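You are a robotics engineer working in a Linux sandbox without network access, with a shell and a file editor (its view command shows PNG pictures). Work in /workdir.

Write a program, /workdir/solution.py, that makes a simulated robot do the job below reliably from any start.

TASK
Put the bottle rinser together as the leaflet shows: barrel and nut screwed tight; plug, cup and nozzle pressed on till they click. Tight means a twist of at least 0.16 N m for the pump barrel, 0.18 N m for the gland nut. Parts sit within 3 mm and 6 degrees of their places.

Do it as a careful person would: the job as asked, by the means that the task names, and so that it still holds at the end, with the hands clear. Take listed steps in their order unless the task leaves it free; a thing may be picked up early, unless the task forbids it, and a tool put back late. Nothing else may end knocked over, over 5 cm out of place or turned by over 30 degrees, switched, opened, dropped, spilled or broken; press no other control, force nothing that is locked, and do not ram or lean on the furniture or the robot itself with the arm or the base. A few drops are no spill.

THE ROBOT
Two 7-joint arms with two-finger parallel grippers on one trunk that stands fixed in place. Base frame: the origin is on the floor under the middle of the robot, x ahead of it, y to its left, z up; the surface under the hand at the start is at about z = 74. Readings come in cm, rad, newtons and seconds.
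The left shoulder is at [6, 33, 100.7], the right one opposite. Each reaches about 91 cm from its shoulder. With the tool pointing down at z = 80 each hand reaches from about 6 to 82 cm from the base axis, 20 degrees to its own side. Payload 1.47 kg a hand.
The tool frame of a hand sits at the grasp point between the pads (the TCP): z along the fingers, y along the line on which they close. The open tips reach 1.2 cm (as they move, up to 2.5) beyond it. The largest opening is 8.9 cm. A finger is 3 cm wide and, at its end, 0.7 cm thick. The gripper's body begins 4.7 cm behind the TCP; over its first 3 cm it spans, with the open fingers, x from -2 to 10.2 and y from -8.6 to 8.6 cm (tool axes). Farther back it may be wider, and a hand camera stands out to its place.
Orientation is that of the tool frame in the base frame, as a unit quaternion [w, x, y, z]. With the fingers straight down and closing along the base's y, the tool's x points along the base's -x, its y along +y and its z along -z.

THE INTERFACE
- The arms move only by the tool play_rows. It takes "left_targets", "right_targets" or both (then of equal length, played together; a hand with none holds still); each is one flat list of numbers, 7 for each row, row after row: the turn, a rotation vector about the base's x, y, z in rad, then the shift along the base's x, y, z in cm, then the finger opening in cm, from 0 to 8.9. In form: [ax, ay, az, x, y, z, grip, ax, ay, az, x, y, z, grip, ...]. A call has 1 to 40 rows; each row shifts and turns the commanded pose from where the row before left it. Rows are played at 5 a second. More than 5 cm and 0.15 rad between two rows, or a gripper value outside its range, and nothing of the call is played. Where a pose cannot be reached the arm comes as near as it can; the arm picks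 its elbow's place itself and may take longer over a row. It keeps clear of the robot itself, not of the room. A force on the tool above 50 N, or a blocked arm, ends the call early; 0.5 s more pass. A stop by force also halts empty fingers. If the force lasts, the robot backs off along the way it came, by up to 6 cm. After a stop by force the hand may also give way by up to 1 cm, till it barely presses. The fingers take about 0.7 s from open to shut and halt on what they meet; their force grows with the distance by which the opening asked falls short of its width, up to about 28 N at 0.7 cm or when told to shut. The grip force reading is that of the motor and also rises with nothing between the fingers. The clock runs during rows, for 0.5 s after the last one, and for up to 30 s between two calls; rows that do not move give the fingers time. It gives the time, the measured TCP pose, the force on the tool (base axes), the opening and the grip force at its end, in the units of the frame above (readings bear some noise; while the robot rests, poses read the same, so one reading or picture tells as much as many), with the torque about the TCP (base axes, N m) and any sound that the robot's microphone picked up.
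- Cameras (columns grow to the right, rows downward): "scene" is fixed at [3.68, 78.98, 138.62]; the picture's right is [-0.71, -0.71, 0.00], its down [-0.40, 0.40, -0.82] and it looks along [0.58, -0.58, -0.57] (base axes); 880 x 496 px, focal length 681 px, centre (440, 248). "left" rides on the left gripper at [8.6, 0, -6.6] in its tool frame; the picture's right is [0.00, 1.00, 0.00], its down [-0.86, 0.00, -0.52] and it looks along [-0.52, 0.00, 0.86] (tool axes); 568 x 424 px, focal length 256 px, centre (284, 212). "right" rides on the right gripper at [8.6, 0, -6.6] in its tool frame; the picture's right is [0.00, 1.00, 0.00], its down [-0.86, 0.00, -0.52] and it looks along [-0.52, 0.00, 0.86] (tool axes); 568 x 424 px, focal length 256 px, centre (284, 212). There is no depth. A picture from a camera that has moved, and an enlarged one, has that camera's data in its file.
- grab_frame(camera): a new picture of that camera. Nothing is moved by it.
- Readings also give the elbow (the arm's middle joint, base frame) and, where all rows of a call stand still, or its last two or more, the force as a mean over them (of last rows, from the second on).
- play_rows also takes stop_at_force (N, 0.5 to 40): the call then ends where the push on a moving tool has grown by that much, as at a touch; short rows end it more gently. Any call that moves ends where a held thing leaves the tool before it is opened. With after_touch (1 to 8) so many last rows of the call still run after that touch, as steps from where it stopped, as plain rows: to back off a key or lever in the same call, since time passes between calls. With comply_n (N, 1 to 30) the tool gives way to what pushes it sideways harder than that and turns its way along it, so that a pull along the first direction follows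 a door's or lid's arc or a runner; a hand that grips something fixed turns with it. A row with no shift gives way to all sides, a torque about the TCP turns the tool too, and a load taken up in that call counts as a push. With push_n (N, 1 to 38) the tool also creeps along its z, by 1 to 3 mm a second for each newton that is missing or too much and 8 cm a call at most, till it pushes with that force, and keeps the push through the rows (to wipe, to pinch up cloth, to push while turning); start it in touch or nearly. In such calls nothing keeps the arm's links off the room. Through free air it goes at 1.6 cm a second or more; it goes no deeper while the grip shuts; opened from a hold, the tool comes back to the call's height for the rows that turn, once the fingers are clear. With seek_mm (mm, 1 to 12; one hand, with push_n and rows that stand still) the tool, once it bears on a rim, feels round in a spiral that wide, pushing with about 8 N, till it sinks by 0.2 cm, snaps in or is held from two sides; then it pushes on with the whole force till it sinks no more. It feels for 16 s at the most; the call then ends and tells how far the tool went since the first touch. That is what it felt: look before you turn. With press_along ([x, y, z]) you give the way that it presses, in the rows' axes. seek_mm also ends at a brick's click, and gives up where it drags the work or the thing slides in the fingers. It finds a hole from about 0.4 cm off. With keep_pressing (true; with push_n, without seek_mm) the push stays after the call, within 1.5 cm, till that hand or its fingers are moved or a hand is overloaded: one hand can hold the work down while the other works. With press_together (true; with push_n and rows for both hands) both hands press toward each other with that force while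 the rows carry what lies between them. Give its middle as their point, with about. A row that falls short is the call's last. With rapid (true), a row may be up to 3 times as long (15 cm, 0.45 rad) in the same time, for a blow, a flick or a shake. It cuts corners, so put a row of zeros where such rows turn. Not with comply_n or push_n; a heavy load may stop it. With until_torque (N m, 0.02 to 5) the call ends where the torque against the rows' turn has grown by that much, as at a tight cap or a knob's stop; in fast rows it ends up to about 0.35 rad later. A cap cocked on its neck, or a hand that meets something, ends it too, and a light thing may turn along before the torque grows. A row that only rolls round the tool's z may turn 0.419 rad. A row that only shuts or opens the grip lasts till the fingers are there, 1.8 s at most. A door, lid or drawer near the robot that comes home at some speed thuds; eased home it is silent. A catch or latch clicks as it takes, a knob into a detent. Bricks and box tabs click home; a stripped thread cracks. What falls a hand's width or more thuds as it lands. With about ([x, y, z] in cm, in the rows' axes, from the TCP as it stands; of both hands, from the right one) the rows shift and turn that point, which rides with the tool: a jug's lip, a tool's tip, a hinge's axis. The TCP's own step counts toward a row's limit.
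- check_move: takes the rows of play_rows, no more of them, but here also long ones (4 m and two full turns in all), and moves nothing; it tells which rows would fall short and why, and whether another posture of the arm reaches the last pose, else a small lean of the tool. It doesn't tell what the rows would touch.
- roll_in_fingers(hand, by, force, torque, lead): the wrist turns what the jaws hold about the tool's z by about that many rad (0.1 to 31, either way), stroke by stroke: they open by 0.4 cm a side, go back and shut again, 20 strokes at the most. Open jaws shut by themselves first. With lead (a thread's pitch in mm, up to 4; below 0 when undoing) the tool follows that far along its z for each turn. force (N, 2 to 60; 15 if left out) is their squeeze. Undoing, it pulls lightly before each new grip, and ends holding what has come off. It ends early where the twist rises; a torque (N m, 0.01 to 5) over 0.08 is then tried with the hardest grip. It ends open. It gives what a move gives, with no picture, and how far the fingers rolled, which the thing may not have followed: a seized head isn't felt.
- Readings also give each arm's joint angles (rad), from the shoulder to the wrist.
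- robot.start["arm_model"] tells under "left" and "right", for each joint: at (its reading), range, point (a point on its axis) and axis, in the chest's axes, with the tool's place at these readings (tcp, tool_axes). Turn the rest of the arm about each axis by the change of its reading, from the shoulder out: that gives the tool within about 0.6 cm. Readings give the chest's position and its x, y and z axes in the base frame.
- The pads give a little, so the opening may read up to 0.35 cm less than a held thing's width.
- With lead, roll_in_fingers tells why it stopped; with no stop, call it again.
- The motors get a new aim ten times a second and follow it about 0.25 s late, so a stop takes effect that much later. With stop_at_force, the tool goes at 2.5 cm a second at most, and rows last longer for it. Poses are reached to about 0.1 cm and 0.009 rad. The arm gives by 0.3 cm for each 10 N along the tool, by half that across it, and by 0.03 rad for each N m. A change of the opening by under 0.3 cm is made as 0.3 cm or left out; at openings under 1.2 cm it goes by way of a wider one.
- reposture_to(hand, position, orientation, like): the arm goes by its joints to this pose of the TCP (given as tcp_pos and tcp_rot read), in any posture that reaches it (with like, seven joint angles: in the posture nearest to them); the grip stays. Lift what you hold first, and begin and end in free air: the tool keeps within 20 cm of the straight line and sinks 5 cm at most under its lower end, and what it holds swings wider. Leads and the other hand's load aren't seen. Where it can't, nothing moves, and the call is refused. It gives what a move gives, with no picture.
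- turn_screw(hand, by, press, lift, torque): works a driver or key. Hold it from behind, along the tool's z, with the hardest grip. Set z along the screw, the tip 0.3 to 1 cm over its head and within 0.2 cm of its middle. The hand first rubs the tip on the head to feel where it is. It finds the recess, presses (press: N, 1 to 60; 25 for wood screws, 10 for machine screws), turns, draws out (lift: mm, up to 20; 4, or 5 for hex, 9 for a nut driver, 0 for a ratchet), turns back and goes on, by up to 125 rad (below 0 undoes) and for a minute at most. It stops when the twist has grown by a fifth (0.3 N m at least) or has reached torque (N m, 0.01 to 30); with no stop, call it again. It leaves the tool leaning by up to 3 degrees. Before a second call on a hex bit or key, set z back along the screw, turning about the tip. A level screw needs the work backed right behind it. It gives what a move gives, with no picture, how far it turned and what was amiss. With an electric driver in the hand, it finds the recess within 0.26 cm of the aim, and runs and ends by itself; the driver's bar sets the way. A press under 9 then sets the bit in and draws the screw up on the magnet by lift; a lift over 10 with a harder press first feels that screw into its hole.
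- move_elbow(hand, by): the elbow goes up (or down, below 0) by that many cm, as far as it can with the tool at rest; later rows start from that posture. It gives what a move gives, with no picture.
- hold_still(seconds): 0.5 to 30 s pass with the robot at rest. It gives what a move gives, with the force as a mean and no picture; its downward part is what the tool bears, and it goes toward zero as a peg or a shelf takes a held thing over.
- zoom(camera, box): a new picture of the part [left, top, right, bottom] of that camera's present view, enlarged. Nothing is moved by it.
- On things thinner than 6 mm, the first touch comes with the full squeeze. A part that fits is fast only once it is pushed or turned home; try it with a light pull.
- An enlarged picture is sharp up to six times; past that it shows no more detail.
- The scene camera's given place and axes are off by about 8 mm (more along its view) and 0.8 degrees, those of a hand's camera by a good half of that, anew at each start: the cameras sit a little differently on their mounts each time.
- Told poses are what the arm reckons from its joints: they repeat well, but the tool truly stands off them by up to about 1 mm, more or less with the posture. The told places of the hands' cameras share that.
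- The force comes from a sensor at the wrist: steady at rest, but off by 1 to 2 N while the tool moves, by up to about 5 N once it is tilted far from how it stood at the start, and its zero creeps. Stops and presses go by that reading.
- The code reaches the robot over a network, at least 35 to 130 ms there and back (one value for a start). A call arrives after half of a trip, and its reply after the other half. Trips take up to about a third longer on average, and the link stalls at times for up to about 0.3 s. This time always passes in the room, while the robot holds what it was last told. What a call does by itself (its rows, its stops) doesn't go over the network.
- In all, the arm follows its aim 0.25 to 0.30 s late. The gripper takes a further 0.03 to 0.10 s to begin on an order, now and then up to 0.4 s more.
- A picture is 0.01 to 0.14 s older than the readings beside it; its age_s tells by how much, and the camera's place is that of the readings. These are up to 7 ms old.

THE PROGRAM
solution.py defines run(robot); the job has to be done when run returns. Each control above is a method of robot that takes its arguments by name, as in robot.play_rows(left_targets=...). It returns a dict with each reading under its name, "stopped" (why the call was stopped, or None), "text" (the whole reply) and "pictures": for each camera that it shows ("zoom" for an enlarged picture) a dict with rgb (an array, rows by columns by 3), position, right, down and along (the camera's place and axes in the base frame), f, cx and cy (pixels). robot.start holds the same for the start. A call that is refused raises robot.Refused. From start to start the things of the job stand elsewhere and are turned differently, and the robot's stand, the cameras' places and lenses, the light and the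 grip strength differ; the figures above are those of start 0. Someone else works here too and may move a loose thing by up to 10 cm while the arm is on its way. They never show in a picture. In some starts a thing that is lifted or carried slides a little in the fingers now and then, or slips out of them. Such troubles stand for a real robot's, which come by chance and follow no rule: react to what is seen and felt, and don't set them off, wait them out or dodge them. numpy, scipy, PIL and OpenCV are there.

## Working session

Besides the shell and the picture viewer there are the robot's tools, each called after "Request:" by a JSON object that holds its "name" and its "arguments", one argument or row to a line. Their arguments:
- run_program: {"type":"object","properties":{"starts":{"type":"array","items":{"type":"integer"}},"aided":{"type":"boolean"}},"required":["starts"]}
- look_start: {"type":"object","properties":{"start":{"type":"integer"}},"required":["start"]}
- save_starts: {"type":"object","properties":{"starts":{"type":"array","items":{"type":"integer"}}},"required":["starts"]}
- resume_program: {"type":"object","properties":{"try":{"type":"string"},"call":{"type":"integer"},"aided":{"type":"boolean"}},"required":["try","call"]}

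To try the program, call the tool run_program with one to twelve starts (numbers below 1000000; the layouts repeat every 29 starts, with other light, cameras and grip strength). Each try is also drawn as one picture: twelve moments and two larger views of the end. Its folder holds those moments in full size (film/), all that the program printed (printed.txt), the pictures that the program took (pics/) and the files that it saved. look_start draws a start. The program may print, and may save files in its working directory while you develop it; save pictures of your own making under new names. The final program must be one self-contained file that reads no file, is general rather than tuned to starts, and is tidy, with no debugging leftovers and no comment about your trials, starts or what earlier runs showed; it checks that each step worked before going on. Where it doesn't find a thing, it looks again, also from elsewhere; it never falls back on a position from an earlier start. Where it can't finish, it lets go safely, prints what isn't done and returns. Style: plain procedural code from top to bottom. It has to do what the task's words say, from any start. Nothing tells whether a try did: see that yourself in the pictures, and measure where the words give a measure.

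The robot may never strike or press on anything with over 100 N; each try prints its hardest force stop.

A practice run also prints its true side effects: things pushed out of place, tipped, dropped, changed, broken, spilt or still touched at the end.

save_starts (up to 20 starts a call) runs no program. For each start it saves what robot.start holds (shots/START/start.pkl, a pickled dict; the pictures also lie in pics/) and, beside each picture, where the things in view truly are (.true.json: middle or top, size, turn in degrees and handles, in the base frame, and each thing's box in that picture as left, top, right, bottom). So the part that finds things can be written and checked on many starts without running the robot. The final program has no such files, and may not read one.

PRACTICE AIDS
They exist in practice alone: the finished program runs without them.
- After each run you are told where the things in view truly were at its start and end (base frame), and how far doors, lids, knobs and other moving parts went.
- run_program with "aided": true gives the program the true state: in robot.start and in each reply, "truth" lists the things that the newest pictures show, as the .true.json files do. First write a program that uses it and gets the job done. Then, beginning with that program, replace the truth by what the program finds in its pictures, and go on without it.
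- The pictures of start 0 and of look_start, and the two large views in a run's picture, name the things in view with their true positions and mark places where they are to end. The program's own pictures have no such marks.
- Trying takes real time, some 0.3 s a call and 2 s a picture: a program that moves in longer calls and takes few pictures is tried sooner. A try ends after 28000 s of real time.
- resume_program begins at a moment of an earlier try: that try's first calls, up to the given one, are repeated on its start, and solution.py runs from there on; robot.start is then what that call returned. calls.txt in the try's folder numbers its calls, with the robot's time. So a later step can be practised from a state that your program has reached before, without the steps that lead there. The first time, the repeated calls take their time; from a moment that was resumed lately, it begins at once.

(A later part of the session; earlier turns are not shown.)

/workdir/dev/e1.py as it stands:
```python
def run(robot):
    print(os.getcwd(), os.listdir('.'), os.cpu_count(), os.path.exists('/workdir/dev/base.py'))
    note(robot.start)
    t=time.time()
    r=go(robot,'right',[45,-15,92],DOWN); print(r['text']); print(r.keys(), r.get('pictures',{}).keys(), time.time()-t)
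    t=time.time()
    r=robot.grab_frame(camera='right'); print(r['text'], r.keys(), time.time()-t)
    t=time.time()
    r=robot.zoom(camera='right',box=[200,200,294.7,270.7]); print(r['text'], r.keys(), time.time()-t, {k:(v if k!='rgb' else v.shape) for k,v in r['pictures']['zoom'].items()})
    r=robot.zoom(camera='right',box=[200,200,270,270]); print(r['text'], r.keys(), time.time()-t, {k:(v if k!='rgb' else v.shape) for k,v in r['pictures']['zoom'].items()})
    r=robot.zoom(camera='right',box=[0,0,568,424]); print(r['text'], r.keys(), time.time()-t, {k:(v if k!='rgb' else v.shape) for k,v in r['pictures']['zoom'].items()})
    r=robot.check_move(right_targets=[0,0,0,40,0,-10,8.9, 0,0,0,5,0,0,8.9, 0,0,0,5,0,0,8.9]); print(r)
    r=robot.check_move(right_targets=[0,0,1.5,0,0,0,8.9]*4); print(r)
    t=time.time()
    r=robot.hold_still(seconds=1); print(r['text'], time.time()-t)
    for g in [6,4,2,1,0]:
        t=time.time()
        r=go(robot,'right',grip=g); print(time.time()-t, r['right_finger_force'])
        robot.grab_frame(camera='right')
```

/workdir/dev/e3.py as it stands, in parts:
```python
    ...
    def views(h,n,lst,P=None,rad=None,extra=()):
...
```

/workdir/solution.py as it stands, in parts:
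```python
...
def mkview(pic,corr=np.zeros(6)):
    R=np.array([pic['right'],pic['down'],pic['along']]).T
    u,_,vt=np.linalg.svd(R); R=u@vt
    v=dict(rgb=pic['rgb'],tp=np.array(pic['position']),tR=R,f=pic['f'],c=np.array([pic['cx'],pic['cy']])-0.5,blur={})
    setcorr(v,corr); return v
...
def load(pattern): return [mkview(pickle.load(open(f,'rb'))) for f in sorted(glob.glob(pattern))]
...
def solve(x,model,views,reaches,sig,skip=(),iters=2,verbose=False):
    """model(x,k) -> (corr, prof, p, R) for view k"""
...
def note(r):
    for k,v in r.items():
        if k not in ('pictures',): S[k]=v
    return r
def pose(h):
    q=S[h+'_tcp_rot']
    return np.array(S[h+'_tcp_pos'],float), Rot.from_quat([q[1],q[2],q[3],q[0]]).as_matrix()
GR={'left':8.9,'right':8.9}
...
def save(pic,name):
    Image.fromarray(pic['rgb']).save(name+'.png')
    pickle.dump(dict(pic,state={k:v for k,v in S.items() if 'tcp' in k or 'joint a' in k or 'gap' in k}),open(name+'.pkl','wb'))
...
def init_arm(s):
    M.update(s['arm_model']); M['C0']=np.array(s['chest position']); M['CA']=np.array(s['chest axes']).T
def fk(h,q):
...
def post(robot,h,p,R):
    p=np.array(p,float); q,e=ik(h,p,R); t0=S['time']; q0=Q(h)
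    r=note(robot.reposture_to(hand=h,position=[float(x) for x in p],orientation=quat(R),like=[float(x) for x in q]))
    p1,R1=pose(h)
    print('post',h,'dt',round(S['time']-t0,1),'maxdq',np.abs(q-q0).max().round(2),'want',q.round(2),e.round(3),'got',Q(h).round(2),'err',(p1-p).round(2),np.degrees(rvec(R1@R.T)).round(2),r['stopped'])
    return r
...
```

```bash
cd /workdir; mkdir -p src; python3 - <<'EOF'
import pickle,numpy as np
A=[]
for i in range(20):
    s=pickle.load(open(f'shots/{i}/start.pkl','rb'))
    for h in ('left','right'):
        p=s['pictures'][h]; R=np.array(s['chest axes']).T@np.array(s['arm_model'][h]['tool_axes']).T
        A.append(np.r_[R.T@p['along'],R.T@(p['position']-s[h+'_tcp_pos'])])
A=np.array(A); print(A.mean(0).round(5),A.std(0).round(4),np.degrees(np.arctan2(-A[:,0],A[:,2])).mean())
EOF
cat > src/a_head.py <<'EOF'
"""Puts the bottle rinser together in the order of its leaflet.

Lengths are in cm, angles in rad, forces in N. A pose is a 4 x 4 matrix; a part's pose has its
origin in the middle of its foot and its z along its axis.
"""
from types import SimpleNamespace

import cv2
import numpy as np
from scipy.spatial.transform import Rotation

HANDS = ("left", "right")
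UP = np.array([0.0, 0.0, 1.0])
OPEN = 8.9
CAMERA_PITCH = np.radians(31.17)

# Sections of the parts as (radius, height), running counter-clockwise round the material.
SECTIONS = {
    "bowl": [(0, .3), (7.3, .3), (7.78, .8), (8.68, 5.7), (8.98, 5.7), (8.98, 6), (8.38, 6),
             (7.45, 1.0), (7.2, .8), (2.2, .8), (2.2, 1.22), (2.07, 1.35), (1.09, 1.35),
             (1.09, 3.15), (1.03, 3.2), (0, 2.8)],
    "drain": [(.6, 0), (1, 0), (1, .8), (.7, .8), (.6, .7)],
    "strainer": [(2.305, 0), (2.695, 0), (2.695, 2.4), (2.305, 2.4)],
    "plug": [(0, 0), (.48, 0), (.565, .1), (.565, .7), (.898, .7), (.898, 2.29), (.82, 2.37),
             (0, 2.37)],
    "seal": [(1.193, 0), (1.798, 0), (1.798, .45), (1.745, .5), (1.193, .5)],
    "barrel": [(1.16, 0), (1.71, 0), (1.71, 2.3), (1.71, 6.22), (1.42, 6.22), (1.42, 7.5),
               (1.27, 7.5), (1.16, 7.39)],
    "ball": [(.7 * np.sin(a), .7 - .7 * np.cos(a)) for a in np.linspace(0, np.pi, 7)],
    "spring": [(.9, 0), (1.075, 0), (1.075, 4.5), (.9, 4.5)],
    "plunger": [(0, 0), (1.11, 0), (1.11, .87), (.598, .87), (.598, 4.7), (.445, 4.7),
                (.445, 9.38), (.32, 9.48), (0, 9.48)],
    "bush": [(.665, 0), (1.112, 0), (1.112, .6), (1.456, .6), (1.456, .81), (1.405, .86),
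             (.905, .86), (.905, 2.13), (.855, 2.18), (.665, 2.18)],
    "nut": [(1.5, 0), (2.103, 0), (2.103, 1.53), (2.05, 1.58), (.975, 1.58), (.975, 1.2),
            (1.5, 1.2)],
    "grid": [(7.56, 0), (8.2, 0), (8.2, .6), (8.96, .6), (8.96, .93), (7.56, .93)],
    "hub": [(2.34, .6), (2.75, .6), (2.75, 2.38), (2.34, 2.38)],
    "cup": [(.49, 0), (.955, 0), (.955, 1.2), (2.703, 2.41), (2.703, 3.62), (2.446, 3.62),
            (2.446, 2.58), (.49, 1.41)],
    "nozzle": [(0, 0), (.853, 0), (.853, 1.77), (.4, 2.6), (.149, 2.6), (0, 2.6)],
}
SECTIONS = {name: np.array(s + s[:1], float).round(4) for name, s in SECTIONS.items()}

rig = SimpleNamespace()


class Trouble(Exception):
    """A step did not work out."""


# ---------------------------------------------------------------- geometry

def unit(vectors):
    return vectors / np.maximum(np.linalg.norm(vectors, axis=-1, keepdims=True), 1e-9)


def turn(vector):
    return cv2.Rodrigues(np.array(vector, float))[0]


def turn_vector(axes):
    return Rotation.from_matrix(axes).as_rotvec()


def frame(position=(0, 0, 0), axes=np.eye(3)):
    pose = np.eye(4)
    pose[:3, :3], pose[:3, 3] = axes, position
    return pose


def inverse(pose):
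    return frame(-pose[:3, 3] @ pose[:3, :3], pose[:3, :3].T)


def carry(pose, points):
    """Points given in the pose's frame, in the frame that the pose is given in."""
    return np.asarray(points, float) @ pose[:3, :3].T + pose[:3, 3]


def shifted(pose, shift):
    return frame(pose[:3, 3] + shift, pose[:3, :3])


def heading(azimuth):
    return np.array([np.cos(azimuth), np.sin(azimuth), 0.0])


def tipped(axis):
    """The shortest turn that takes the vertical to this axis."""
    hinge = np.cross(UP, axis) + [1e-8, 0, 0]
    return turn(hinge / np.linalg.norm(hinge) * np.arccos(np.clip(axis[2], -1, 1)))


def tilt_of(pose):
    return np.arccos(np.clip(pose[2, 2], -1, 1))


def height_of(name):
    return SECTIONS["hub" if name == "grid" else name][:, 1].max()


def radius_of(name):
    return SECTIONS[name][:, 0].max()


def middle_of(name, pose):
    return carry(pose, UP * height_of(name) / 2)


def lowest_of(name, pose):
    radii, heights = SECTIONS[name].T
    return pose[2, 3] + (heights * pose[2, 2] - radii * np.sin(tilt_of(pose))).min()


def pointing_down(position, yaw, pitch=0.0):
    """A tool pose with the fingers down; at yaw 0 the camera is on the robot's side."""
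    return frame(position, turn(UP * yaw) @ turn([0, np.pi + pitch, 0]))


def tip_reach(opening):
    """How far the finger tips stand beyond the TCP; they swing on a parallel linkage."""
    return np.sqrt(5.5 ** 2 - (opening / 2 - 0.9) ** 2) - 3.0


def finger_boxes(opening):
    """Both fingers' pads, backs and links as (low corner, high corner) in the tool frame."""
    side, tip = opening / 2, tip_reach(opening)
    one = np.array([[(-1.5, side, tip - 3.9), (1.5, side + 0.7, tip)],
                    [(-0.9, side + 0.7, tip - 3.9), (0.9, side + 1.25, tip - 0.6)],
                    [(-1.6, side, -4.7), (1.6, side + 1.6, tip - 3.7)],
                    [(-1.6, side, -8.0), (1.6, 5.6 + 0.34 * opening, min(tip - 5.6, -3.6))]])
    return np.concatenate([one, np.sort(one * [1, -1, 1], axis=1)])

EOF
cat > src/b_arm.py <<'EOF'

# ---------------------------------------------------------------- arms

def call(control, **arguments):
    reply = getattr(rig.robot, control)(**arguments)
    rig.reading.update(reply)
    return reply


def tool_pose(hand):
    w, x, y, z = rig.reading[hand + "_tcp_rot"]
    return frame(rig.reading[hand + "_tcp_pos"], Rotation.from_quat([x, y, z, w]).as_matrix())


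def opening_of(hand):
    return rig.reading[hand + "_finger_gap"]


def joints_of(hand):
    return np.array(rig.reading[hand + "_joint angles"])


def shoulder_of(hand):
    return carry(rig.chest, rig.arms[hand]["point"][0])


def arm_pose(hand, joints):
    """The tool's pose, and a point on and the direction of each joint's axis."""
    arm = rig.arms[hand]
    axes, origin = rig.chest[:3, :3], rig.chest[:3, 3]
    points, directions = [], []
    for point, axis, change in zip(arm["point"], arm["axis"], joints - arm["at"]):
        points.append(origin + axes @ point)
        directions.append(axes @ axis)
        axes = axes @ turn(axis * change)
        origin = points[-1] - axes @ point
    tool = frame(origin + axes @ arm["tcp"], axes @ arm["tool_axes"].T)
    return tool, np.array(points), np.array(directions)


def posture_for(hand, goal):
    """Joint angles with the elbow up that reach the goal with room to spare, or None."""
    arm = rig.arms[hand]
    sense = np.sign(arm["axis"][0][2])
    flange = carry(goal, [0, 0, -24.7]) - shoulder_of(hand)
    if np.linalg.norm(flange) > 73:
        return None
    joints = np.array([sense * np.arctan2(flange[1], flange[0]), 0.4, 0, 1.6, 0, 1.1, 0])
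    axes = arm_pose(hand, joints)[0][:3, :3]
    joints[6] = sense * np.arctan2(goal[:3, 0] @ axes[:, 1], goal[:3, 0] @ axes[:, 0])
    for _ in range(30):
        tool, points, directions = arm_pose(hand, joints)
        error = np.r_[goal[:3, 3] - tool[:3, 3], 20 * turn_vector(goal[:3, :3] @ tool[:3, :3].T)]
        if np.abs(error).max() < 0.02:
            break
        slopes = np.r_[np.cross(directions, tool[:3, 3] - points).T, 20 * directions.T]
        slopes[:, 2] = 0
        step = slopes.T @ np.linalg.solve(slopes @ slopes.T + 0.5 * np.eye(6), error)
        joints += step * min(1, 0.4 / max(np.abs(step).max(), 1e-9))
    else:
        return None
    joints[6] = (joints[6] + np.pi) % (2 * np.pi) - np.pi
    spare = np.minimum(joints - arm["range"][:, 0], arm["range"][:, 1] - joints)
    if spare.min() < 0.15 or joints[3] < 0.7 or joints[5] < 0.25:
        return None
    return joints


def rows_through(hand, poses, step):
    rows, last = [], tool_pose(hand)
    for pose in poses:
        swing = turn_vector(pose[:3, :3] @ last[:3, :3].T)
        shift = pose[:3, 3] - last[:3, 3]
        count = int(np.ceil(max(np.linalg.norm(shift) / step, np.linalg.norm(swing) / 0.14, 1)))
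        rows += [np.r_[swing / count, shift / count, rig.grip[hand]]] * count
        last = pose
    return rows


def play(hand, rows, **options):
    """Plays rows of one hand; returns the reply of the last call."""
    for first in range(0, len(rows), 40):
        targets = np.ravel(rows[first:first + 40]).tolist()
        reply = call("play_rows", **{hand + "_targets": targets}, **options)
        if reply["stopped"]:
            break
    return reply


def move(hand, goal, step=3.5, **options):
    return play(hand, rows_through(hand, [goal], step), **options)


def rest(seconds=0.5):
    return call("hold_still", seconds=seconds)


def force_on(hand):
    return np.array(rest(0.6)[hand + "_mean force"])


def still_rows(hand, count):
    return [np.r_[np.zeros(6), rig.grip[hand]]] * count


def set_grip(hand, opening):
    rig.grip[hand] = float(np.clip(opening, 0, OPEN))
    return play(hand, still_rows(hand, 2))


def settle(hand, goal, point=(0, 0, 0), within=0.025):
    """Goes to the goal and takes out what is left of the error at this point of the tool."""
    for _ in range(4):
        move(hand, goal, step=2.0)
        rest()
        if np.linalg.norm(carry(tool_pose(hand), point) - carry(goal, point)) < within:
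            break


def reposture(hand, goal, joints):
    x, y, z, w = Rotation.from_matrix(goal[:3, :3]).as_quat().tolist()
    call("reposture_to", hand=hand, position=goal[:3, 3].tolist(), orientation=[w, x, y, z],
         like=joints.tolist())


def cross_over(hand, goal, step=3.5):
    """Goes straight to the goal, with the wrist turning the way that its joints allow."""
    start, first, last = tool_pose(hand), joints_of(hand), posture_for(hand, goal)
    if last is None:
        raise Trouble(f"the {hand} hand can't reach a pose")
    count = int(np.abs(last - first).max() / 0.5) + 1
    way = [frame(start[:3, 3] + share * (goal[:3, 3] - start[:3, 3]),
                 arm_pose(hand, first + share * (last - first))[0][:3, :3])
           for share in np.arange(1, count) / count]
    return play(hand, rows_through(hand, way + [goal], step))

EOF
cat > src/c_fit.py <<'EOF'

# ---------------------------------------------------------------- pictures

def camera_pose(picture):
    left, _, right = np.linalg.svd(np.array([picture[k] for k in ("right", "down", "along")]).T)
    return frame(picture["position"], left @ right)


def view_of(hand, picture):
    """A hand camera's picture with its calibrated camera and the tool's pose."""
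    tool = camera_pose(picture) @ inverse(rig.told_mount[hand])
    return SimpleNamespace(hand=hand, rgb=picture["rgb"], f=picture["f"], blurred={}, tool=tool,
                           centre=np.array([picture["cx"], picture["cy"]]) - 0.5,
                           camera=tool @ rig.mount[hand], opening=opening_of(hand))


def project(view, points):
    local = carry(inverse(view.camera), points)
    return view.centre + view.f * local[..., :2] / np.maximum(local[..., 2:], 0.1)


def zoom_on(hand, middle, radius):
    """An enlarged picture that shows a ball of this radius round the middle."""
    size, f = rig.picture_size[hand], rig.focal[hand]
    local = carry(inverse(tool_pose(hand) @ rig.mount[hand]), middle)
    depth = max(local[2], 1.0)
    half = size * np.clip(f * radius * np.linalg.norm(local) / depth ** 2 / size[1], 1 / 12, 0.5)
    centre = np.clip(size / 2 + f * local[:2] / depth, half, size - half)
    box = np.clip(np.r_[centre - half, centre + half], 0, np.r_[size, size])
    return view_of(hand, call("zoom", camera=hand, box=box.tolist())["pictures"]["zoom"])


def blurred(view, sigma):
    level = int(np.clip(round(2 * np.log2(sigma / 0.7)), 0, 8))
    if level not in view.blurred:
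        view.blurred[level] = cv2.GaussianBlur(view.rgb.astype(np.float32), (0, 0),
                                               0.7 * 2 ** (level / 2))
    return view.blurred[level]


def sample(image, pixels):
    return cv2.remap(image, pixels.astype(np.float32), None, cv2.INTER_LINEAR,
                     borderMode=cv2.BORDER_REPLICATE)


# ---------------------------------------------------------------- fitting a part to its edges

def behind_section(section, points, eye):
    """Which points a body of revolution hides from the eye, all in the body's frame."""
    ray = eye - points
    rise = np.where(np.abs(ray[:, 2:]) < 1e-3, 1e-3, ray[:, 2:])
    (radius, height), (widen, climb) = section[:-1].T, np.diff(section, axis=0).T
    first, further = (height - points[:, 2:]) / rise, climb / rise
    x, y = points[:, :1] + first * ray[:, :1], points[:, 1:2] + first * ray[:, 1:2]
    dx, dy = further * ray[:, :1], further * ray[:, 1:2]
    a = dx * dx + dy * dy - widen * widen
    a = np.where(np.abs(a) < 1e-12, 1e-12, a)
    b = x * dx + y * dy - radius * widen
    square = b * b - a * (x * x + y * y - radius * radius)
    hidden = np.zeros(a.shape, bool)
    for sign in (-1, 1):
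        share = (-b + sign * np.sqrt(np.maximum(square, 0))) / a
        along = first + share * further
        hidden |= (square > 0) & (share >= 0) & (share <= 1) & (along > 1e-4) & (along < 1)
    return hidden.any(axis=1)


def behind_fingers(view, points, margin=0.05):
    to_tool = inverse(view.tool)
    eye = carry(to_tool, view.camera[:3, 3])
    ray = (carry(to_tool, points) - eye + 1e-9)[:, None, None]
    ends = (finger_boxes(view.opening) + [[-margin], [margin]] - eye) / ray
    enter, leave = ends.min(axis=2).max(axis=2), ends.max(axis=2).min(axis=2)
    return ((enter < leave) & (enter > 0) & (enter < 1)).any(axis=1)


def section_edges(section, eye):
    """Points and directions of a body's creases and outline that the eye sees, in its frame."""
    steps = np.diff(section, axis=0)
    normals = unit(np.c_[steps[:, 1], -steps[:, 0]])
    found = []
    for index, ((radius, height), (widen, climb)) in enumerate(zip(section, steps)):
        if radius > 0:
            angles = np.linspace(0, 2 * np.pi, int(np.clip(40 * radius, 24, 120)), endpoint=False)
            normal = unit(normals[index] + normals[index - 1] + 1e-6)
            found.append(np.c_[angles, np.tile([radius, height, *normal, 0, 1, 0],
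                                               (len(angles), 1))])
        if climb > 0.2:
            cosine = (radius + widen * (eye[2] - height) / climb) / (np.hypot(*eye[:2]) + 1e-6)
            shares = np.linspace(0.1, 0.9, int(np.clip(7 * np.hypot(widen, climb), 2, 30)))
            for sign in (-1, 1) if abs(cosine) < 1 else ():
                angle = np.arctan2(eye[1], eye[0]) + sign * np.arccos(cosine)
                found.append(np.c_[np.full(len(shares), angle),
                                   section[index] + shares[:, None] * steps[index],
                                   np.tile([*normals[index], widen, 0, climb], (len(shares), 1))])
    angles, radii, heights, outward, upward, *direction = np.concatenate(found).T[:, :, None]
    out = np.c_[np.cos(angles), np.sin(angles), 0 * angles]
    points = radii * out + heights * UP
    directions = direction[0] * out + direction[1] * np.cross(UP, out) + direction[2] * UP
    seen = ~behind_section(section, points + 0.006 * (outward * out + upward * UP), eye)
    return points[seen], unit(directions[seen])


def part_edges(name, eye):
    """The edges of a part that the eye sees, in the part's frame."""
    if name == "ball":
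        angles = np.linspace(0, 2 * np.pi, 60, endpoint=False)
        ring = np.array([heading(a) for a in angles]) @ tipped(unit(eye - 0.7 * UP)).T
        return 0.7 * (UP + ring), np.cross(unit(eye), ring)
    points, directions = section_edges(SECTIONS[name], eye)
    if name == "grid":
        more = section_edges(SECTIONS["hub"], eye)
        seen = ~behind_section(SECTIONS["hub"], points, eye) & (points[:, 2] > 0.5)
        return np.r_[points[seen], more[0]], np.r_[directions[seen], more[1]]
    return points, directions


def edges_in(view, name, pose, others=()):
    """The part's edges in the base frame, less those that are hidden or outside the picture."""
    eye = view.camera[:3, 3]
    points, directions = part_edges(name, carry(inverse(pose), eye))
    points, directions = carry(pose, points), directions @ pose[:3, :3].T
    pixels = project(view, points)
    seen = ((pixels > 3) & (pixels < np.array(view.rgb.shape[1::-1]) - 4)).all(axis=1)
    seen &= ~behind_fingers(view, points)
    for other, other_pose in others:
        to_other = inverse(other_pose)
        seen &= ~behind_section(SECTIONS[other], carry(to_other, points), carry(to_other, eye))
    return points[seen], directions[seen]


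def match_edges(view, points, directions, reach):
    """Looks across each model edge for an edge of the picture, about this far.

    Gives the way across the edge in space, how far the picture's edge lies that way, and its
    strength from 0 to 1.
    """
    if not len(points):
        return np.zeros((0, 3)), np.zeros(0), np.zeros(0)
    pixels = project(view, points)
    along = unit(project(view, points + 0.01 * directions) - pixels)
    across = np.c_[-along[:, 1], along[:, 0]]
    depth = (points - view.camera[:3, 3]) @ view.camera[:3, 2]
    slope = np.c_[across * view.f, -(across * (pixels - view.centre)).sum(axis=1)]
    slope = slope @ view.camera[:3, :3].T / depth[:, None]
    scale = np.linalg.norm(slope, axis=1)
    step = max(reach * np.median(scale) / 7, 0.5)
    offsets = np.arange(-9, 10) * step
    line = pixels[:, None] + across[:, None] * offsets[:, None]
    colours = np.mean([sample(blurred(view, 0.9 * step), line + along[:, None] * aside)
                       for aside in np.array([-1.5, 0, 1.5]) * max(step, 1.5)], axis=0)
    change = np.linalg.norm(colours[:, 2:] - colours[:, :-2], axis=2)
    before, here, after = change[:, :-2], change[:, 1:-1], change[:, 2:]
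    where = offsets[2:-2] + step * (after - before) / np.maximum(4 * here - 2 * (after + before), 1e-6)
    strength = here ** 2 / (here ** 2 + 8 ** 2) * (here >= before) * (here >= after)
    best = (strength * here ** 0.3 * np.exp(-0.5 * (where / (3.5 * step)) ** 2)).argmax(axis=1)
    pick = np.arange(len(best)), best
    return slope / scale[:, None], np.where(strength[pick] > 0, where[pick], 0) / scale, strength[pick]


def robust_step(slopes, misses, strengths, reach, slack, so_far):
    """The change of the unknowns that best removes the misses, with outliers weighed down."""
    change = np.zeros(len(slack))
    for tolerance in reach * np.array([1, 0.5, 0.33, 0.33]):
        weights = strengths / (1 + ((misses - slopes @ change) / tolerance) ** 2) ** 2 / (2 * reach) ** 2
        change = np.linalg.solve(slopes.T @ (slopes * weights[:, None]) + np.diag(slack ** -2.0),
                                 slopes.T @ (weights * misses) - so_far / slack ** 2)
    return change


def motion_slopes(points, ways, basis):
    """How far points go along their ways as they shift along and turn about the basis's axes."""
    return np.c_[ways @ basis[:3, :3], np.cross(points - basis[:3, 3], ways) @ basis[:3, :3]]


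def nudge(change):
    return frame(change[:3], turn(change[3:]))


def fit(name, pose, views, reaches, slack, basis=None, others=()):
    """Moves a part's pose onto its edges in the views, looking less and less far.

    The slack says how freely it shifts along and turns about the axes of the basis.
    """
    basis = frame(middle_of(name, pose)) if basis is None else basis
    start, total = pose, np.zeros(6)
    for reach in np.repeat(reaches, 2):
        slopes, misses, strengths = [], [], []
        for view in views:
            points, directions = edges_in(view, name, pose, others)
            ways, miss, strength = match_edges(view, points, directions, reach)
            slopes.append(motion_slopes(points, ways, basis @ frame(total[:3])))
            misses.append(miss)
            strengths.append(strength)
        total += robust_step(np.concatenate(slopes), np.concatenate(misses),
                             np.concatenate(strengths), reach, np.array(slack, float), total)
        pose = basis @ nudge(total) @ inverse(basis) @ start
    return pose


def agreement(name, pose, view, others=()):
    """The share of the part's visible edges that lie on an edge of the picture."""
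    points, directions = edges_in(view, name, pose, others)
    if len(points) < 20:
        return 0.0
    tolerance = max(0.03, 1.2 * np.linalg.norm(pose[:3, 3] - view.camera[:3, 3]) / view.f)
    _, misses, strengths = match_edges(view, points, directions, 1.5 * tolerance)
    return float(np.mean(strengths * np.exp(-0.5 * (misses / tolerance) ** 2)))

EOF
cat > dev/tools.py <<'EOF'

# ======================== development helpers
import pickle as _pk, time as _tm, os as _os, re as _re
from PIL import Image as _Im
np.set_printoptions(precision=3,suppress=True,linewidth=200)
_LOG=[]
def log(*a):
    t=rig.reading.get('time',0) if hasattr(rig,'reading') else 0
    with open('log.txt','a') as f: print(f'[{t:.0f}s #{getattr(rig,"ncall",0)}]',*a,file=f)
def overlay(view,items,name=None):
    im=view.rgb.copy()
    for it in items:
        P,_=edges_in(view,*it)
        for u in project(view,P): cv2.circle(im,(int(u[0]*16),int(u[1]*16)),10,(0,255,255),-1,cv2.LINE_AA,4)
    if name: _Im.fromarray(im).save(name+'.jpg',quality=90)
    return im
def keep(view,name):
    d=dict(vars(view)); d['blurred']={}; _pk.dump(d,open(name+'.pkl','wb'))
def loadview(f): return SimpleNamespace(**_pk.load(open(f,'rb')))
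def brief(r,h):
    ex=[l for l in r['text'].split('\n') if not l.startswith(('chest','left_','right_','time','left joints','right joints'))]
    return f"{h} p{np.array(r[h+'_tcp_pos'])} F{r.get(h+'_mean force',r[h+'_contact_force'])} M{r[h+'_torque']} gap {r[h+'_finger_gap']} {r[h+'_finger_force']} "+' | '.join(ex)
def sheet(ims,path,cols=3,scale=1):
    ims=[cv2.resize(i,(int(568*scale),int(424*scale)),interpolation=cv2.INTER_AREA) for i in ims]
    while len(ims)%cols: ims.append(np.zeros_like(ims[0]))
    _Im.fromarray(np.vstack([np.hstack(ims[j:j+cols]) for j in range(0,len(ims),cols)])).save(path)
EOF
cat > dev/x1.py <<'EOF'

def begin(robot):
    start = robot.start if 'arm_model' in robot.start else _pk.load(open('/workdir/shots/0/start.pkl','rb'))
    rig.robot, rig.reading = robot, dict(start)
    rig.chest = frame(start["chest position"], np.array(start["chest axes"]).T)
    rig.arms = {h: {k: np.array(v, float) for k, v in start["arm_model"][h].items()} for h in HANDS}
    rig.grip = dict.fromkeys(HANDS, OPEN)
    rig.told_mount, rig.mount, rig.focal, rig.picture_size = {}, {}, {}, {}
    for hand in HANDS:
        picture = start["pictures"][hand]
        axes = turn([0, -CAMERA_PITCH, 0]) @ turn(UP * np.pi / 2)
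        tool = frame(start[hand + "_tcp_pos"], camera_pose(picture)[:3, :3] @ axes.T)
        rig.told_mount[hand] = rig.mount[hand] = inverse(tool) @ camera_pose(picture)
        rig.focal[hand], rig.picture_size[hand] = picture["f"], np.array(picture["rgb"].shape[1::-1])
    rig.reading.update(robot.start)
_call0=call
def call(control,**a):
    r=_call0(control,**a); rig.ncall=getattr(rig,'ncall',0)+1
    h=a.get('hand') or ('left' if 'left_targets' in a else 'right' if 'right_targets' in a else None)
    if h and 'time' in r and (r['stopped'] or len(a)>1 and control!='reposture_to' or 'sound' in r['text']):
        log('   ',control,{k:v for k,v in a.items() if 'targets' not in k},brief(r,h))
    return r
def aim_at(target,dist,yaw,pitch):
    T=pointing_down([0,0,0],yaw,pitch); C=T@rig.mount['left']
    return shifted(T,np.array(target)-dist*C[:3,2]-C[:3,3])
def calibrate(hand,bowl):
    side=1 if hand=='left' else -1
    away=bowl[:3,3]-shoulder_of(hand); base=np.arctan2(away[1],away[0]); views=[]
    for yaw,pitch,dist in ((0.5,0,24),(1.5,-0.25,30),(1.5,0.3,24),(2.5,0,32),(3.5,0,24),(4.5,0,26)):
        g=aim_at(bowl[:3,3]+3*UP,dist,base+side*yaw,pitch)
        if posture_for(hand,g) is None: log('skip',yaw); continue
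        cross_over(hand,g); rest(0.8); views.append(zoom_on(hand,bowl[:3,3]+4*UP,10))
    total=np.zeros(9); m0=rig.mount[hand]; b0=bowl; slack=np.array([.5]*3+[.01]*3+[1,1,1.])
    for reach in np.repeat([0.8,0.4,0.2,0.1,0.05],2):
        S=[];Ms=[];W=[]
        for v in views:
            P,D=edges_in(v,'bowl',bowl); ways,miss,st=match_edges(v,P,D,reach)
            S.append(np.c_[-motion_slopes(P,ways,v.camera),ways]);Ms.append(miss);W.append(st)
        total+=robust_step(np.concatenate(S),np.concatenate(Ms),np.concatenate(W),reach,slack,total)
        rig.mount[hand]=m0@nudge(total[:6]); bowl=shifted(b0,total[6:])
        for v in views: v.camera=v.tool@rig.mount[hand]
    log('calib',hand,total[:6],bowl[:3,3],[round(agreement('bowl',bowl,v),2) for v in views])
    for k,v in enumerate(views):
        keep(v,f'cal_{hand}_{k}'); log('    alone',fit('bowl',bowl,[v],[0.1,0.05],[1,1,1,1e-4,1e-4,1e-4])[:3,3]-bowl[:3,3])
    overlay(views[0],[('bowl',bowl)],'cal_'+hand)
    return bowl
PARK={'left':pointing_down([28,42,100],1.4),'right':pointing_down([28,-42,100],-1.4)}
def up(hand,z):
    T=tool_pose(hand); move(hand,shifted(T,UP*(z-T[2,3])))
def park(hand):
    up(hand,max(98,tool_pose(hand)[2,3])); cross_over(hand,PARK[hand])
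EOF
cat > dev/e5.py <<'EOF'
def run(robot):
    begin(robot)
    for h in HANDS: reposture(h,PARK[h],posture_for(h,PARK[h]))
    bowl=calibrate('left',frame([59.6,23.6,74]))
    g=pointing_down(bowl[:3,3]+4.1*UP,0.8)
    cross_over('left',shifted(g,10*UP)); set_grip('left',4); move('left',g,2); set_grip('left',0)
    move('left',shifted(g,4*UP),1); move('left',pointing_down([40,23,82],0.8)); move('left',pointing_down([37,3,82],0.4))
    move('left',pointing_down([37,3,77.8],0.4),1,stop_at_force=4); set_grip('left',4); up('left',92); set_grip('left',OPEN)
    bowl=frame([37,3,74.1])
    m=rig.mount['left']; rig.mount['left']=rig.told_mount['left']
    bl=calibrate('left',bowl)
    # touch the table, and try fine positioning
    for h,xy in (('left',[36,22]),('right',[36,-18])):
        g=pointing_down([*xy,80],0.6 if h=='left' else -0.6)
        cross_over(h,shifted(g,12*UP)); set_grip(h,1.8); move(h,g)
        for d in ([0,0,0],[0,0,0],[0.05,0,0],[0,0.05,0],[0.2,0.1,0],[0,0,0]):
            g=shifted(g,d); r=move(h,g); a=tool_pose(h); rest(); b=tool_pose(h); rest(); c=zoom_on(h,g[:3,3],3).tool
            log('fine',d,a[:3,3]-g[:3,3],b[:3,3]-g[:3,3],c[:3,3]-g[:3,3],np.degrees(turn_vector(c[:3,:3]@g[:3,:3].T)))
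        move(h,shifted(g,-3*UP)); move(h,shifted(g,-4*UP),0.1,stop_at_force=2); log('touch',h,force_on(h),tool_pose(h)[2,3]-tip_reach(opening_of(h)))
        for k in range(3): play(h,[np.r_[0,0,0,0,0,0.04,1.8]]); log('touch',h,force_on(h),tool_pose(h)[2,3]-tip_reach(opening_of(h)))
        up(h,95); set_grip(h,OPEN)
        if h=='left': park(h)
    br=calibrate('right',bowl); park('right')
    _pk.dump((rig.mount,bl,br),open('/workdir/tmp/cal0.pkl','wb'))
EOF
cat src/a_head.py src/b_arm.py src/c_fit.py dev/tools.py dev/x1.py dev/e5.py > solution.py; python3 -c "import solution"
```

```text
[-5.17230e-01 -1.10000e-04  8.55870e-01  8.62476e+00  1.22800e-02
 -6.65878e+00] [0.0007 0.0007 0.0004 0.0857 0.0576 0.0907] 31.145845736476872
```

Request:
{"name": "run_program", "arguments": {
  "starts": [0]
}}

```text
start 0: the program ran to its end; ended at 184 s after 147 calls; force stops 0; side effects: none; picture: runs/007_start0/film.png
truly, at the start (base frame, cm): rinser bowl middle [59.6, 23.6, 77.0], turned -3.0 degrees; strainer ring middle [51.6, 49.2, 76.2], turned -166.0 degrees; seal ring middle [49.5, 39.2, 75.2], turned 151.0 degrees; valve ball middle [50.3, -6.5, 75.7], turned 16.0 degrees; spring middle [50.8, 1.6, 77.2], turned 90.0 degrees; plunger middle [72.9, -3.1, 79.7], turned 92.0 degrees; guide bush middle [50.4, 6.7, 76.1], turned 131.0 degrees; drip grid middle [66.2, 48.6, 76.2], turned 96.0 degrees; drain plug middle [49.4, -12.5, 76.2], turned 104.0 degrees; pump barrel middle [66.8, 9.0, 78.7], turned -173.0 degrees; gland nut middle [65.2, -18.5, 74.8], turned -101.0 degrees; bottle cup middle [75.4, -15.1, 76.8], turned -84.0 degrees; spray nozzle middle [59.9, -20.1, 75.3], turned -49.0 degrees; pump board middle [62.9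, -3.6, 75.2], turned -88.0 degrees; muslin middle [35.0, -48.3, 75.9], its own corners [[25.5, -52.3, 74.1], [29.8, -45.0, 74.1], [40.3, -45.8, 74.1], [34.4, -55.4, 74.2]], 23% lying open
truly, at the end (base frame, cm): rinser bowl middle [36.8, 2.9, 77.0], turned -27.0 degrees; strainer ring middle [51.6, 49.2, 76.2], turned -166.0 degrees; seal ring middle [49.5, 39.2, 75.2], turned 151.0 degrees; valve ball middle [50.3, -6.5, 75.7], turned 16.0 degrees; spring middle [50.8, 1.6, 77.2], turned 90.0 degrees; plunger middle [72.9, -3.1, 79.7], turned 92.0 degrees; guide bush middle [50.4, 6.7, 76.1], turned 131.0 degrees; drip grid middle [66.2, 48.6, 76.2], turned 96.0 degrees; drain plug middle [49.4, -12.5, 76.2], turned 104.0 degrees; pump barrel middle [66.8, 9.0, 78.7], turned -173.0 degrees; gland nut middle [65.2, -18.5, 74.8], turned -101.0 degrees; bottle cup middle [75.4, -15.1, 76.8], turned -84.0 degrees; spray nozzle middle [59.9, -20.1, 75.3], turned -49.0 degrees; muslin middle [35.0, -48.3, 75.9], its own corners [[25.5, -52.3, 74.1], [29.8, -45.0, 74.1], [40.3, -45.8, 74.1], [34.4, -55.4, 74.2]], 23% lying open; blue glass cloth middle [52.6, -50.7, 76.0], its own corners [[52.3, -51.0, 74.1], [57.0, -39.0, 75.8], [57.8, -43.5, 77.1], [42.7, -56.3, 74.1]], 22% lying open; grid board middle [61.7, 48.1, 74.8], turned -84.0 degrees
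```

```bash
cd /workdir; cut -c1-200 runs/007*/log.txt; tail -1 runs/007*/calls.txt
```

```text
[30s #20] calib left [-0.248 -0.111  0.214  0.005 -0.001  0.003] [59.665 23.596 74.12 ] [0.68, 0.72, 0.77, 0.74, 0.77, 0.81]
[30s #20]     alone [-0.016 -0.006 -0.004]
[30s #20]     alone [-0.004  0.006  0.005]
[30s #20]     alone [0.008 0.006 0.006]
[30s #20]     alone [-0.001  0.006 -0.029]
[30s #20]     alone [-0.011 -0.014 -0.016]
[30s #20]     alone [0.    0.006 0.   ]
[50s #28]     play_rows {'stop_at_force': 4} left p[37.    3.02 78.27] F[0.3, -0.2, -1.4] M[0.05, 0.06, -0.01] gap 2.2 27.7 stopped in row 5 (left hand): the force on the tool changed by as much as wa
[76s #49] calib left [-0.218 -0.161  0.289  0.004 -0.002  0.005] [36.966  2.975 74.054] [0.78, 0.76, 0.82, 0.77, 0.75, 0.81]
[76s #49]     alone [-0.001 -0.008  0.   ]
[76s #49]     alone [-0.007  0.003  0.006]
[76s #49]     alone [-0.001  0.002  0.006]
[76s #49]     alone [ 0.005 -0.004 -0.001]
[76s #49]     alone [-0.042 -0.005 -0.058]
[76s #49]     alone [ 0.001  0.002 -0.031]
[88s #56] fine [0, 0, 0] [0.04 0.   0.08] [0.03 0.   0.06] [ 0.089 -0.047  0.065] [-0.309  0.302 -0.182]
[91s #60] fine [0, 0, 0] [-0.04  0.09 -0.03] [-0.02  0.09 -0.02] [ 0.034  0.02  -0.038] [-0.315 -0.406 -0.197]
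[94s #64] fine [0.05, 0, 0] [ 0.01 -0.02 -0.03] [ 0.01 -0.01 -0.03] [ 0.093 -0.047 -0.05 ] [ 0.047 -0.064  0.289]
[97s #68] fine [0, 0.05, 0] [ 0.02 -0.08  0.11] [ 0.02 -0.07  0.1 ] [ 0.082 -0.097  0.068] [ 0.041 -0.053 -0.193]
[100s #72] fine [0.2, 0.1, 0] [-0.01  0.01 -0.05] [-0.02 -0.01 -0.04] [ 0.046 -0.032 -0.049] [-0.071  0.17   0.038]
[103s #76] fine [0, 0, 0] [-0.02 -0.01 -0.04] [-0.02 -0.01 -0.04] [ 0.047 -0.033 -0.049] [-0.076  0.166  0.036]
[106s #78]     play_rows {'stop_at_force': 2} left p[36.35 22.12 76.56] F[0.4, -0.3, 0.7] M[0.02, 0.04, 0.0] gap 1.84 0.1 stopped in row 7 (left hand): the force on the tool changed by as much as was 
[107s #79] touch left [ 0.47 -0.36  0.41] 74.06003636375658
[109s #81] touch left [ 0.31 -0.37  0.32] 74.06003636375658
[111s #83] touch left [ 0.25 -0.13  0.1 ] 74.14003636375658
[113s #85] touch left [ 0.27 -0.09  0.1 ] 74.14003636375658
[129s #96] fine [0, 0, 0] [-0.02  0.03  0.02] [0.01 0.03 0.03] [0.028 0.076 0.034] [-0.143 -0.27  -0.097]
[132s #100] fine [0, 0, 0] [0.02 0.02 0.04] [0.01 0.02 0.03] [0.04  0.064 0.024] [0.183 0.069 0.392]
[135s #104] fine [0.05, 0, 0] [ 0.   -0.06  0.02] [ 0.02 -0.06  0.02] [ 0.07  -0.007  0.035] [ 0.192  0.054 -0.115]
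[138s #108] fine [0, 0.05, 0] [-0.05 -0.04 -0.08] [-0.04 -0.04 -0.08] [-0.001 -0.    -0.061] [-0.167 -0.3   -0.126]
[140s #112] fine [0.2, 0.1, 0] [0.01 0.08 0.04] [-0.01  0.07  0.02] [0.011 0.103 0.047] [ 0.185  0.051 -0.108]
[143s #116] fine [0, 0, 0] [ 0.04 -0.    0.01] [0.03 0.01 0.  ] [0.078 0.042 0.044] [ 0.199  0.06  -0.125]
[146s #118]     play_rows {'stop_at_force': 2} right p[ 36.23 -17.83  76.53] F[0.1, 0.0, 0.4] M[-0.02, 0.01, -0.01] gap 1.76 0.1 stopped in row 7 (right hand): the force on the tool changed by as much
[147s #119] touch right [0.12 0.06 0.37] 74.03003636375658
[149s #121] touch right [0.02 0.11 0.25] 74.03003636375658
[151s #123] touch right [0.15 0.04 0.36] 74.12003636375658
[153s #125] touch right [0.16 0.04 0.37] 74.12003636375658
[178s #145] calib right [ 0.173  0.183  0.603 -0.001  0.003 -0.002] [36.963  2.893 74.055] [0.74, 0.76, 0.77, 0.78, 0.78, 0.75]
[178s #145]     alone [-0.006  0.012 -0.   ]
[178s #145]     alone [-0.013  0.009  0.024]
[178s #145]     alone [-0.003 -0.005  0.012]
[178s #145]     alone [ 0.004 -0.006 -0.03 ]
[178s #145]     alone [-0.008 -0.005 -0.024]
[178s #145]     alone [-0.001  0.001 -0.049]
147 184.4 s play_rows
```

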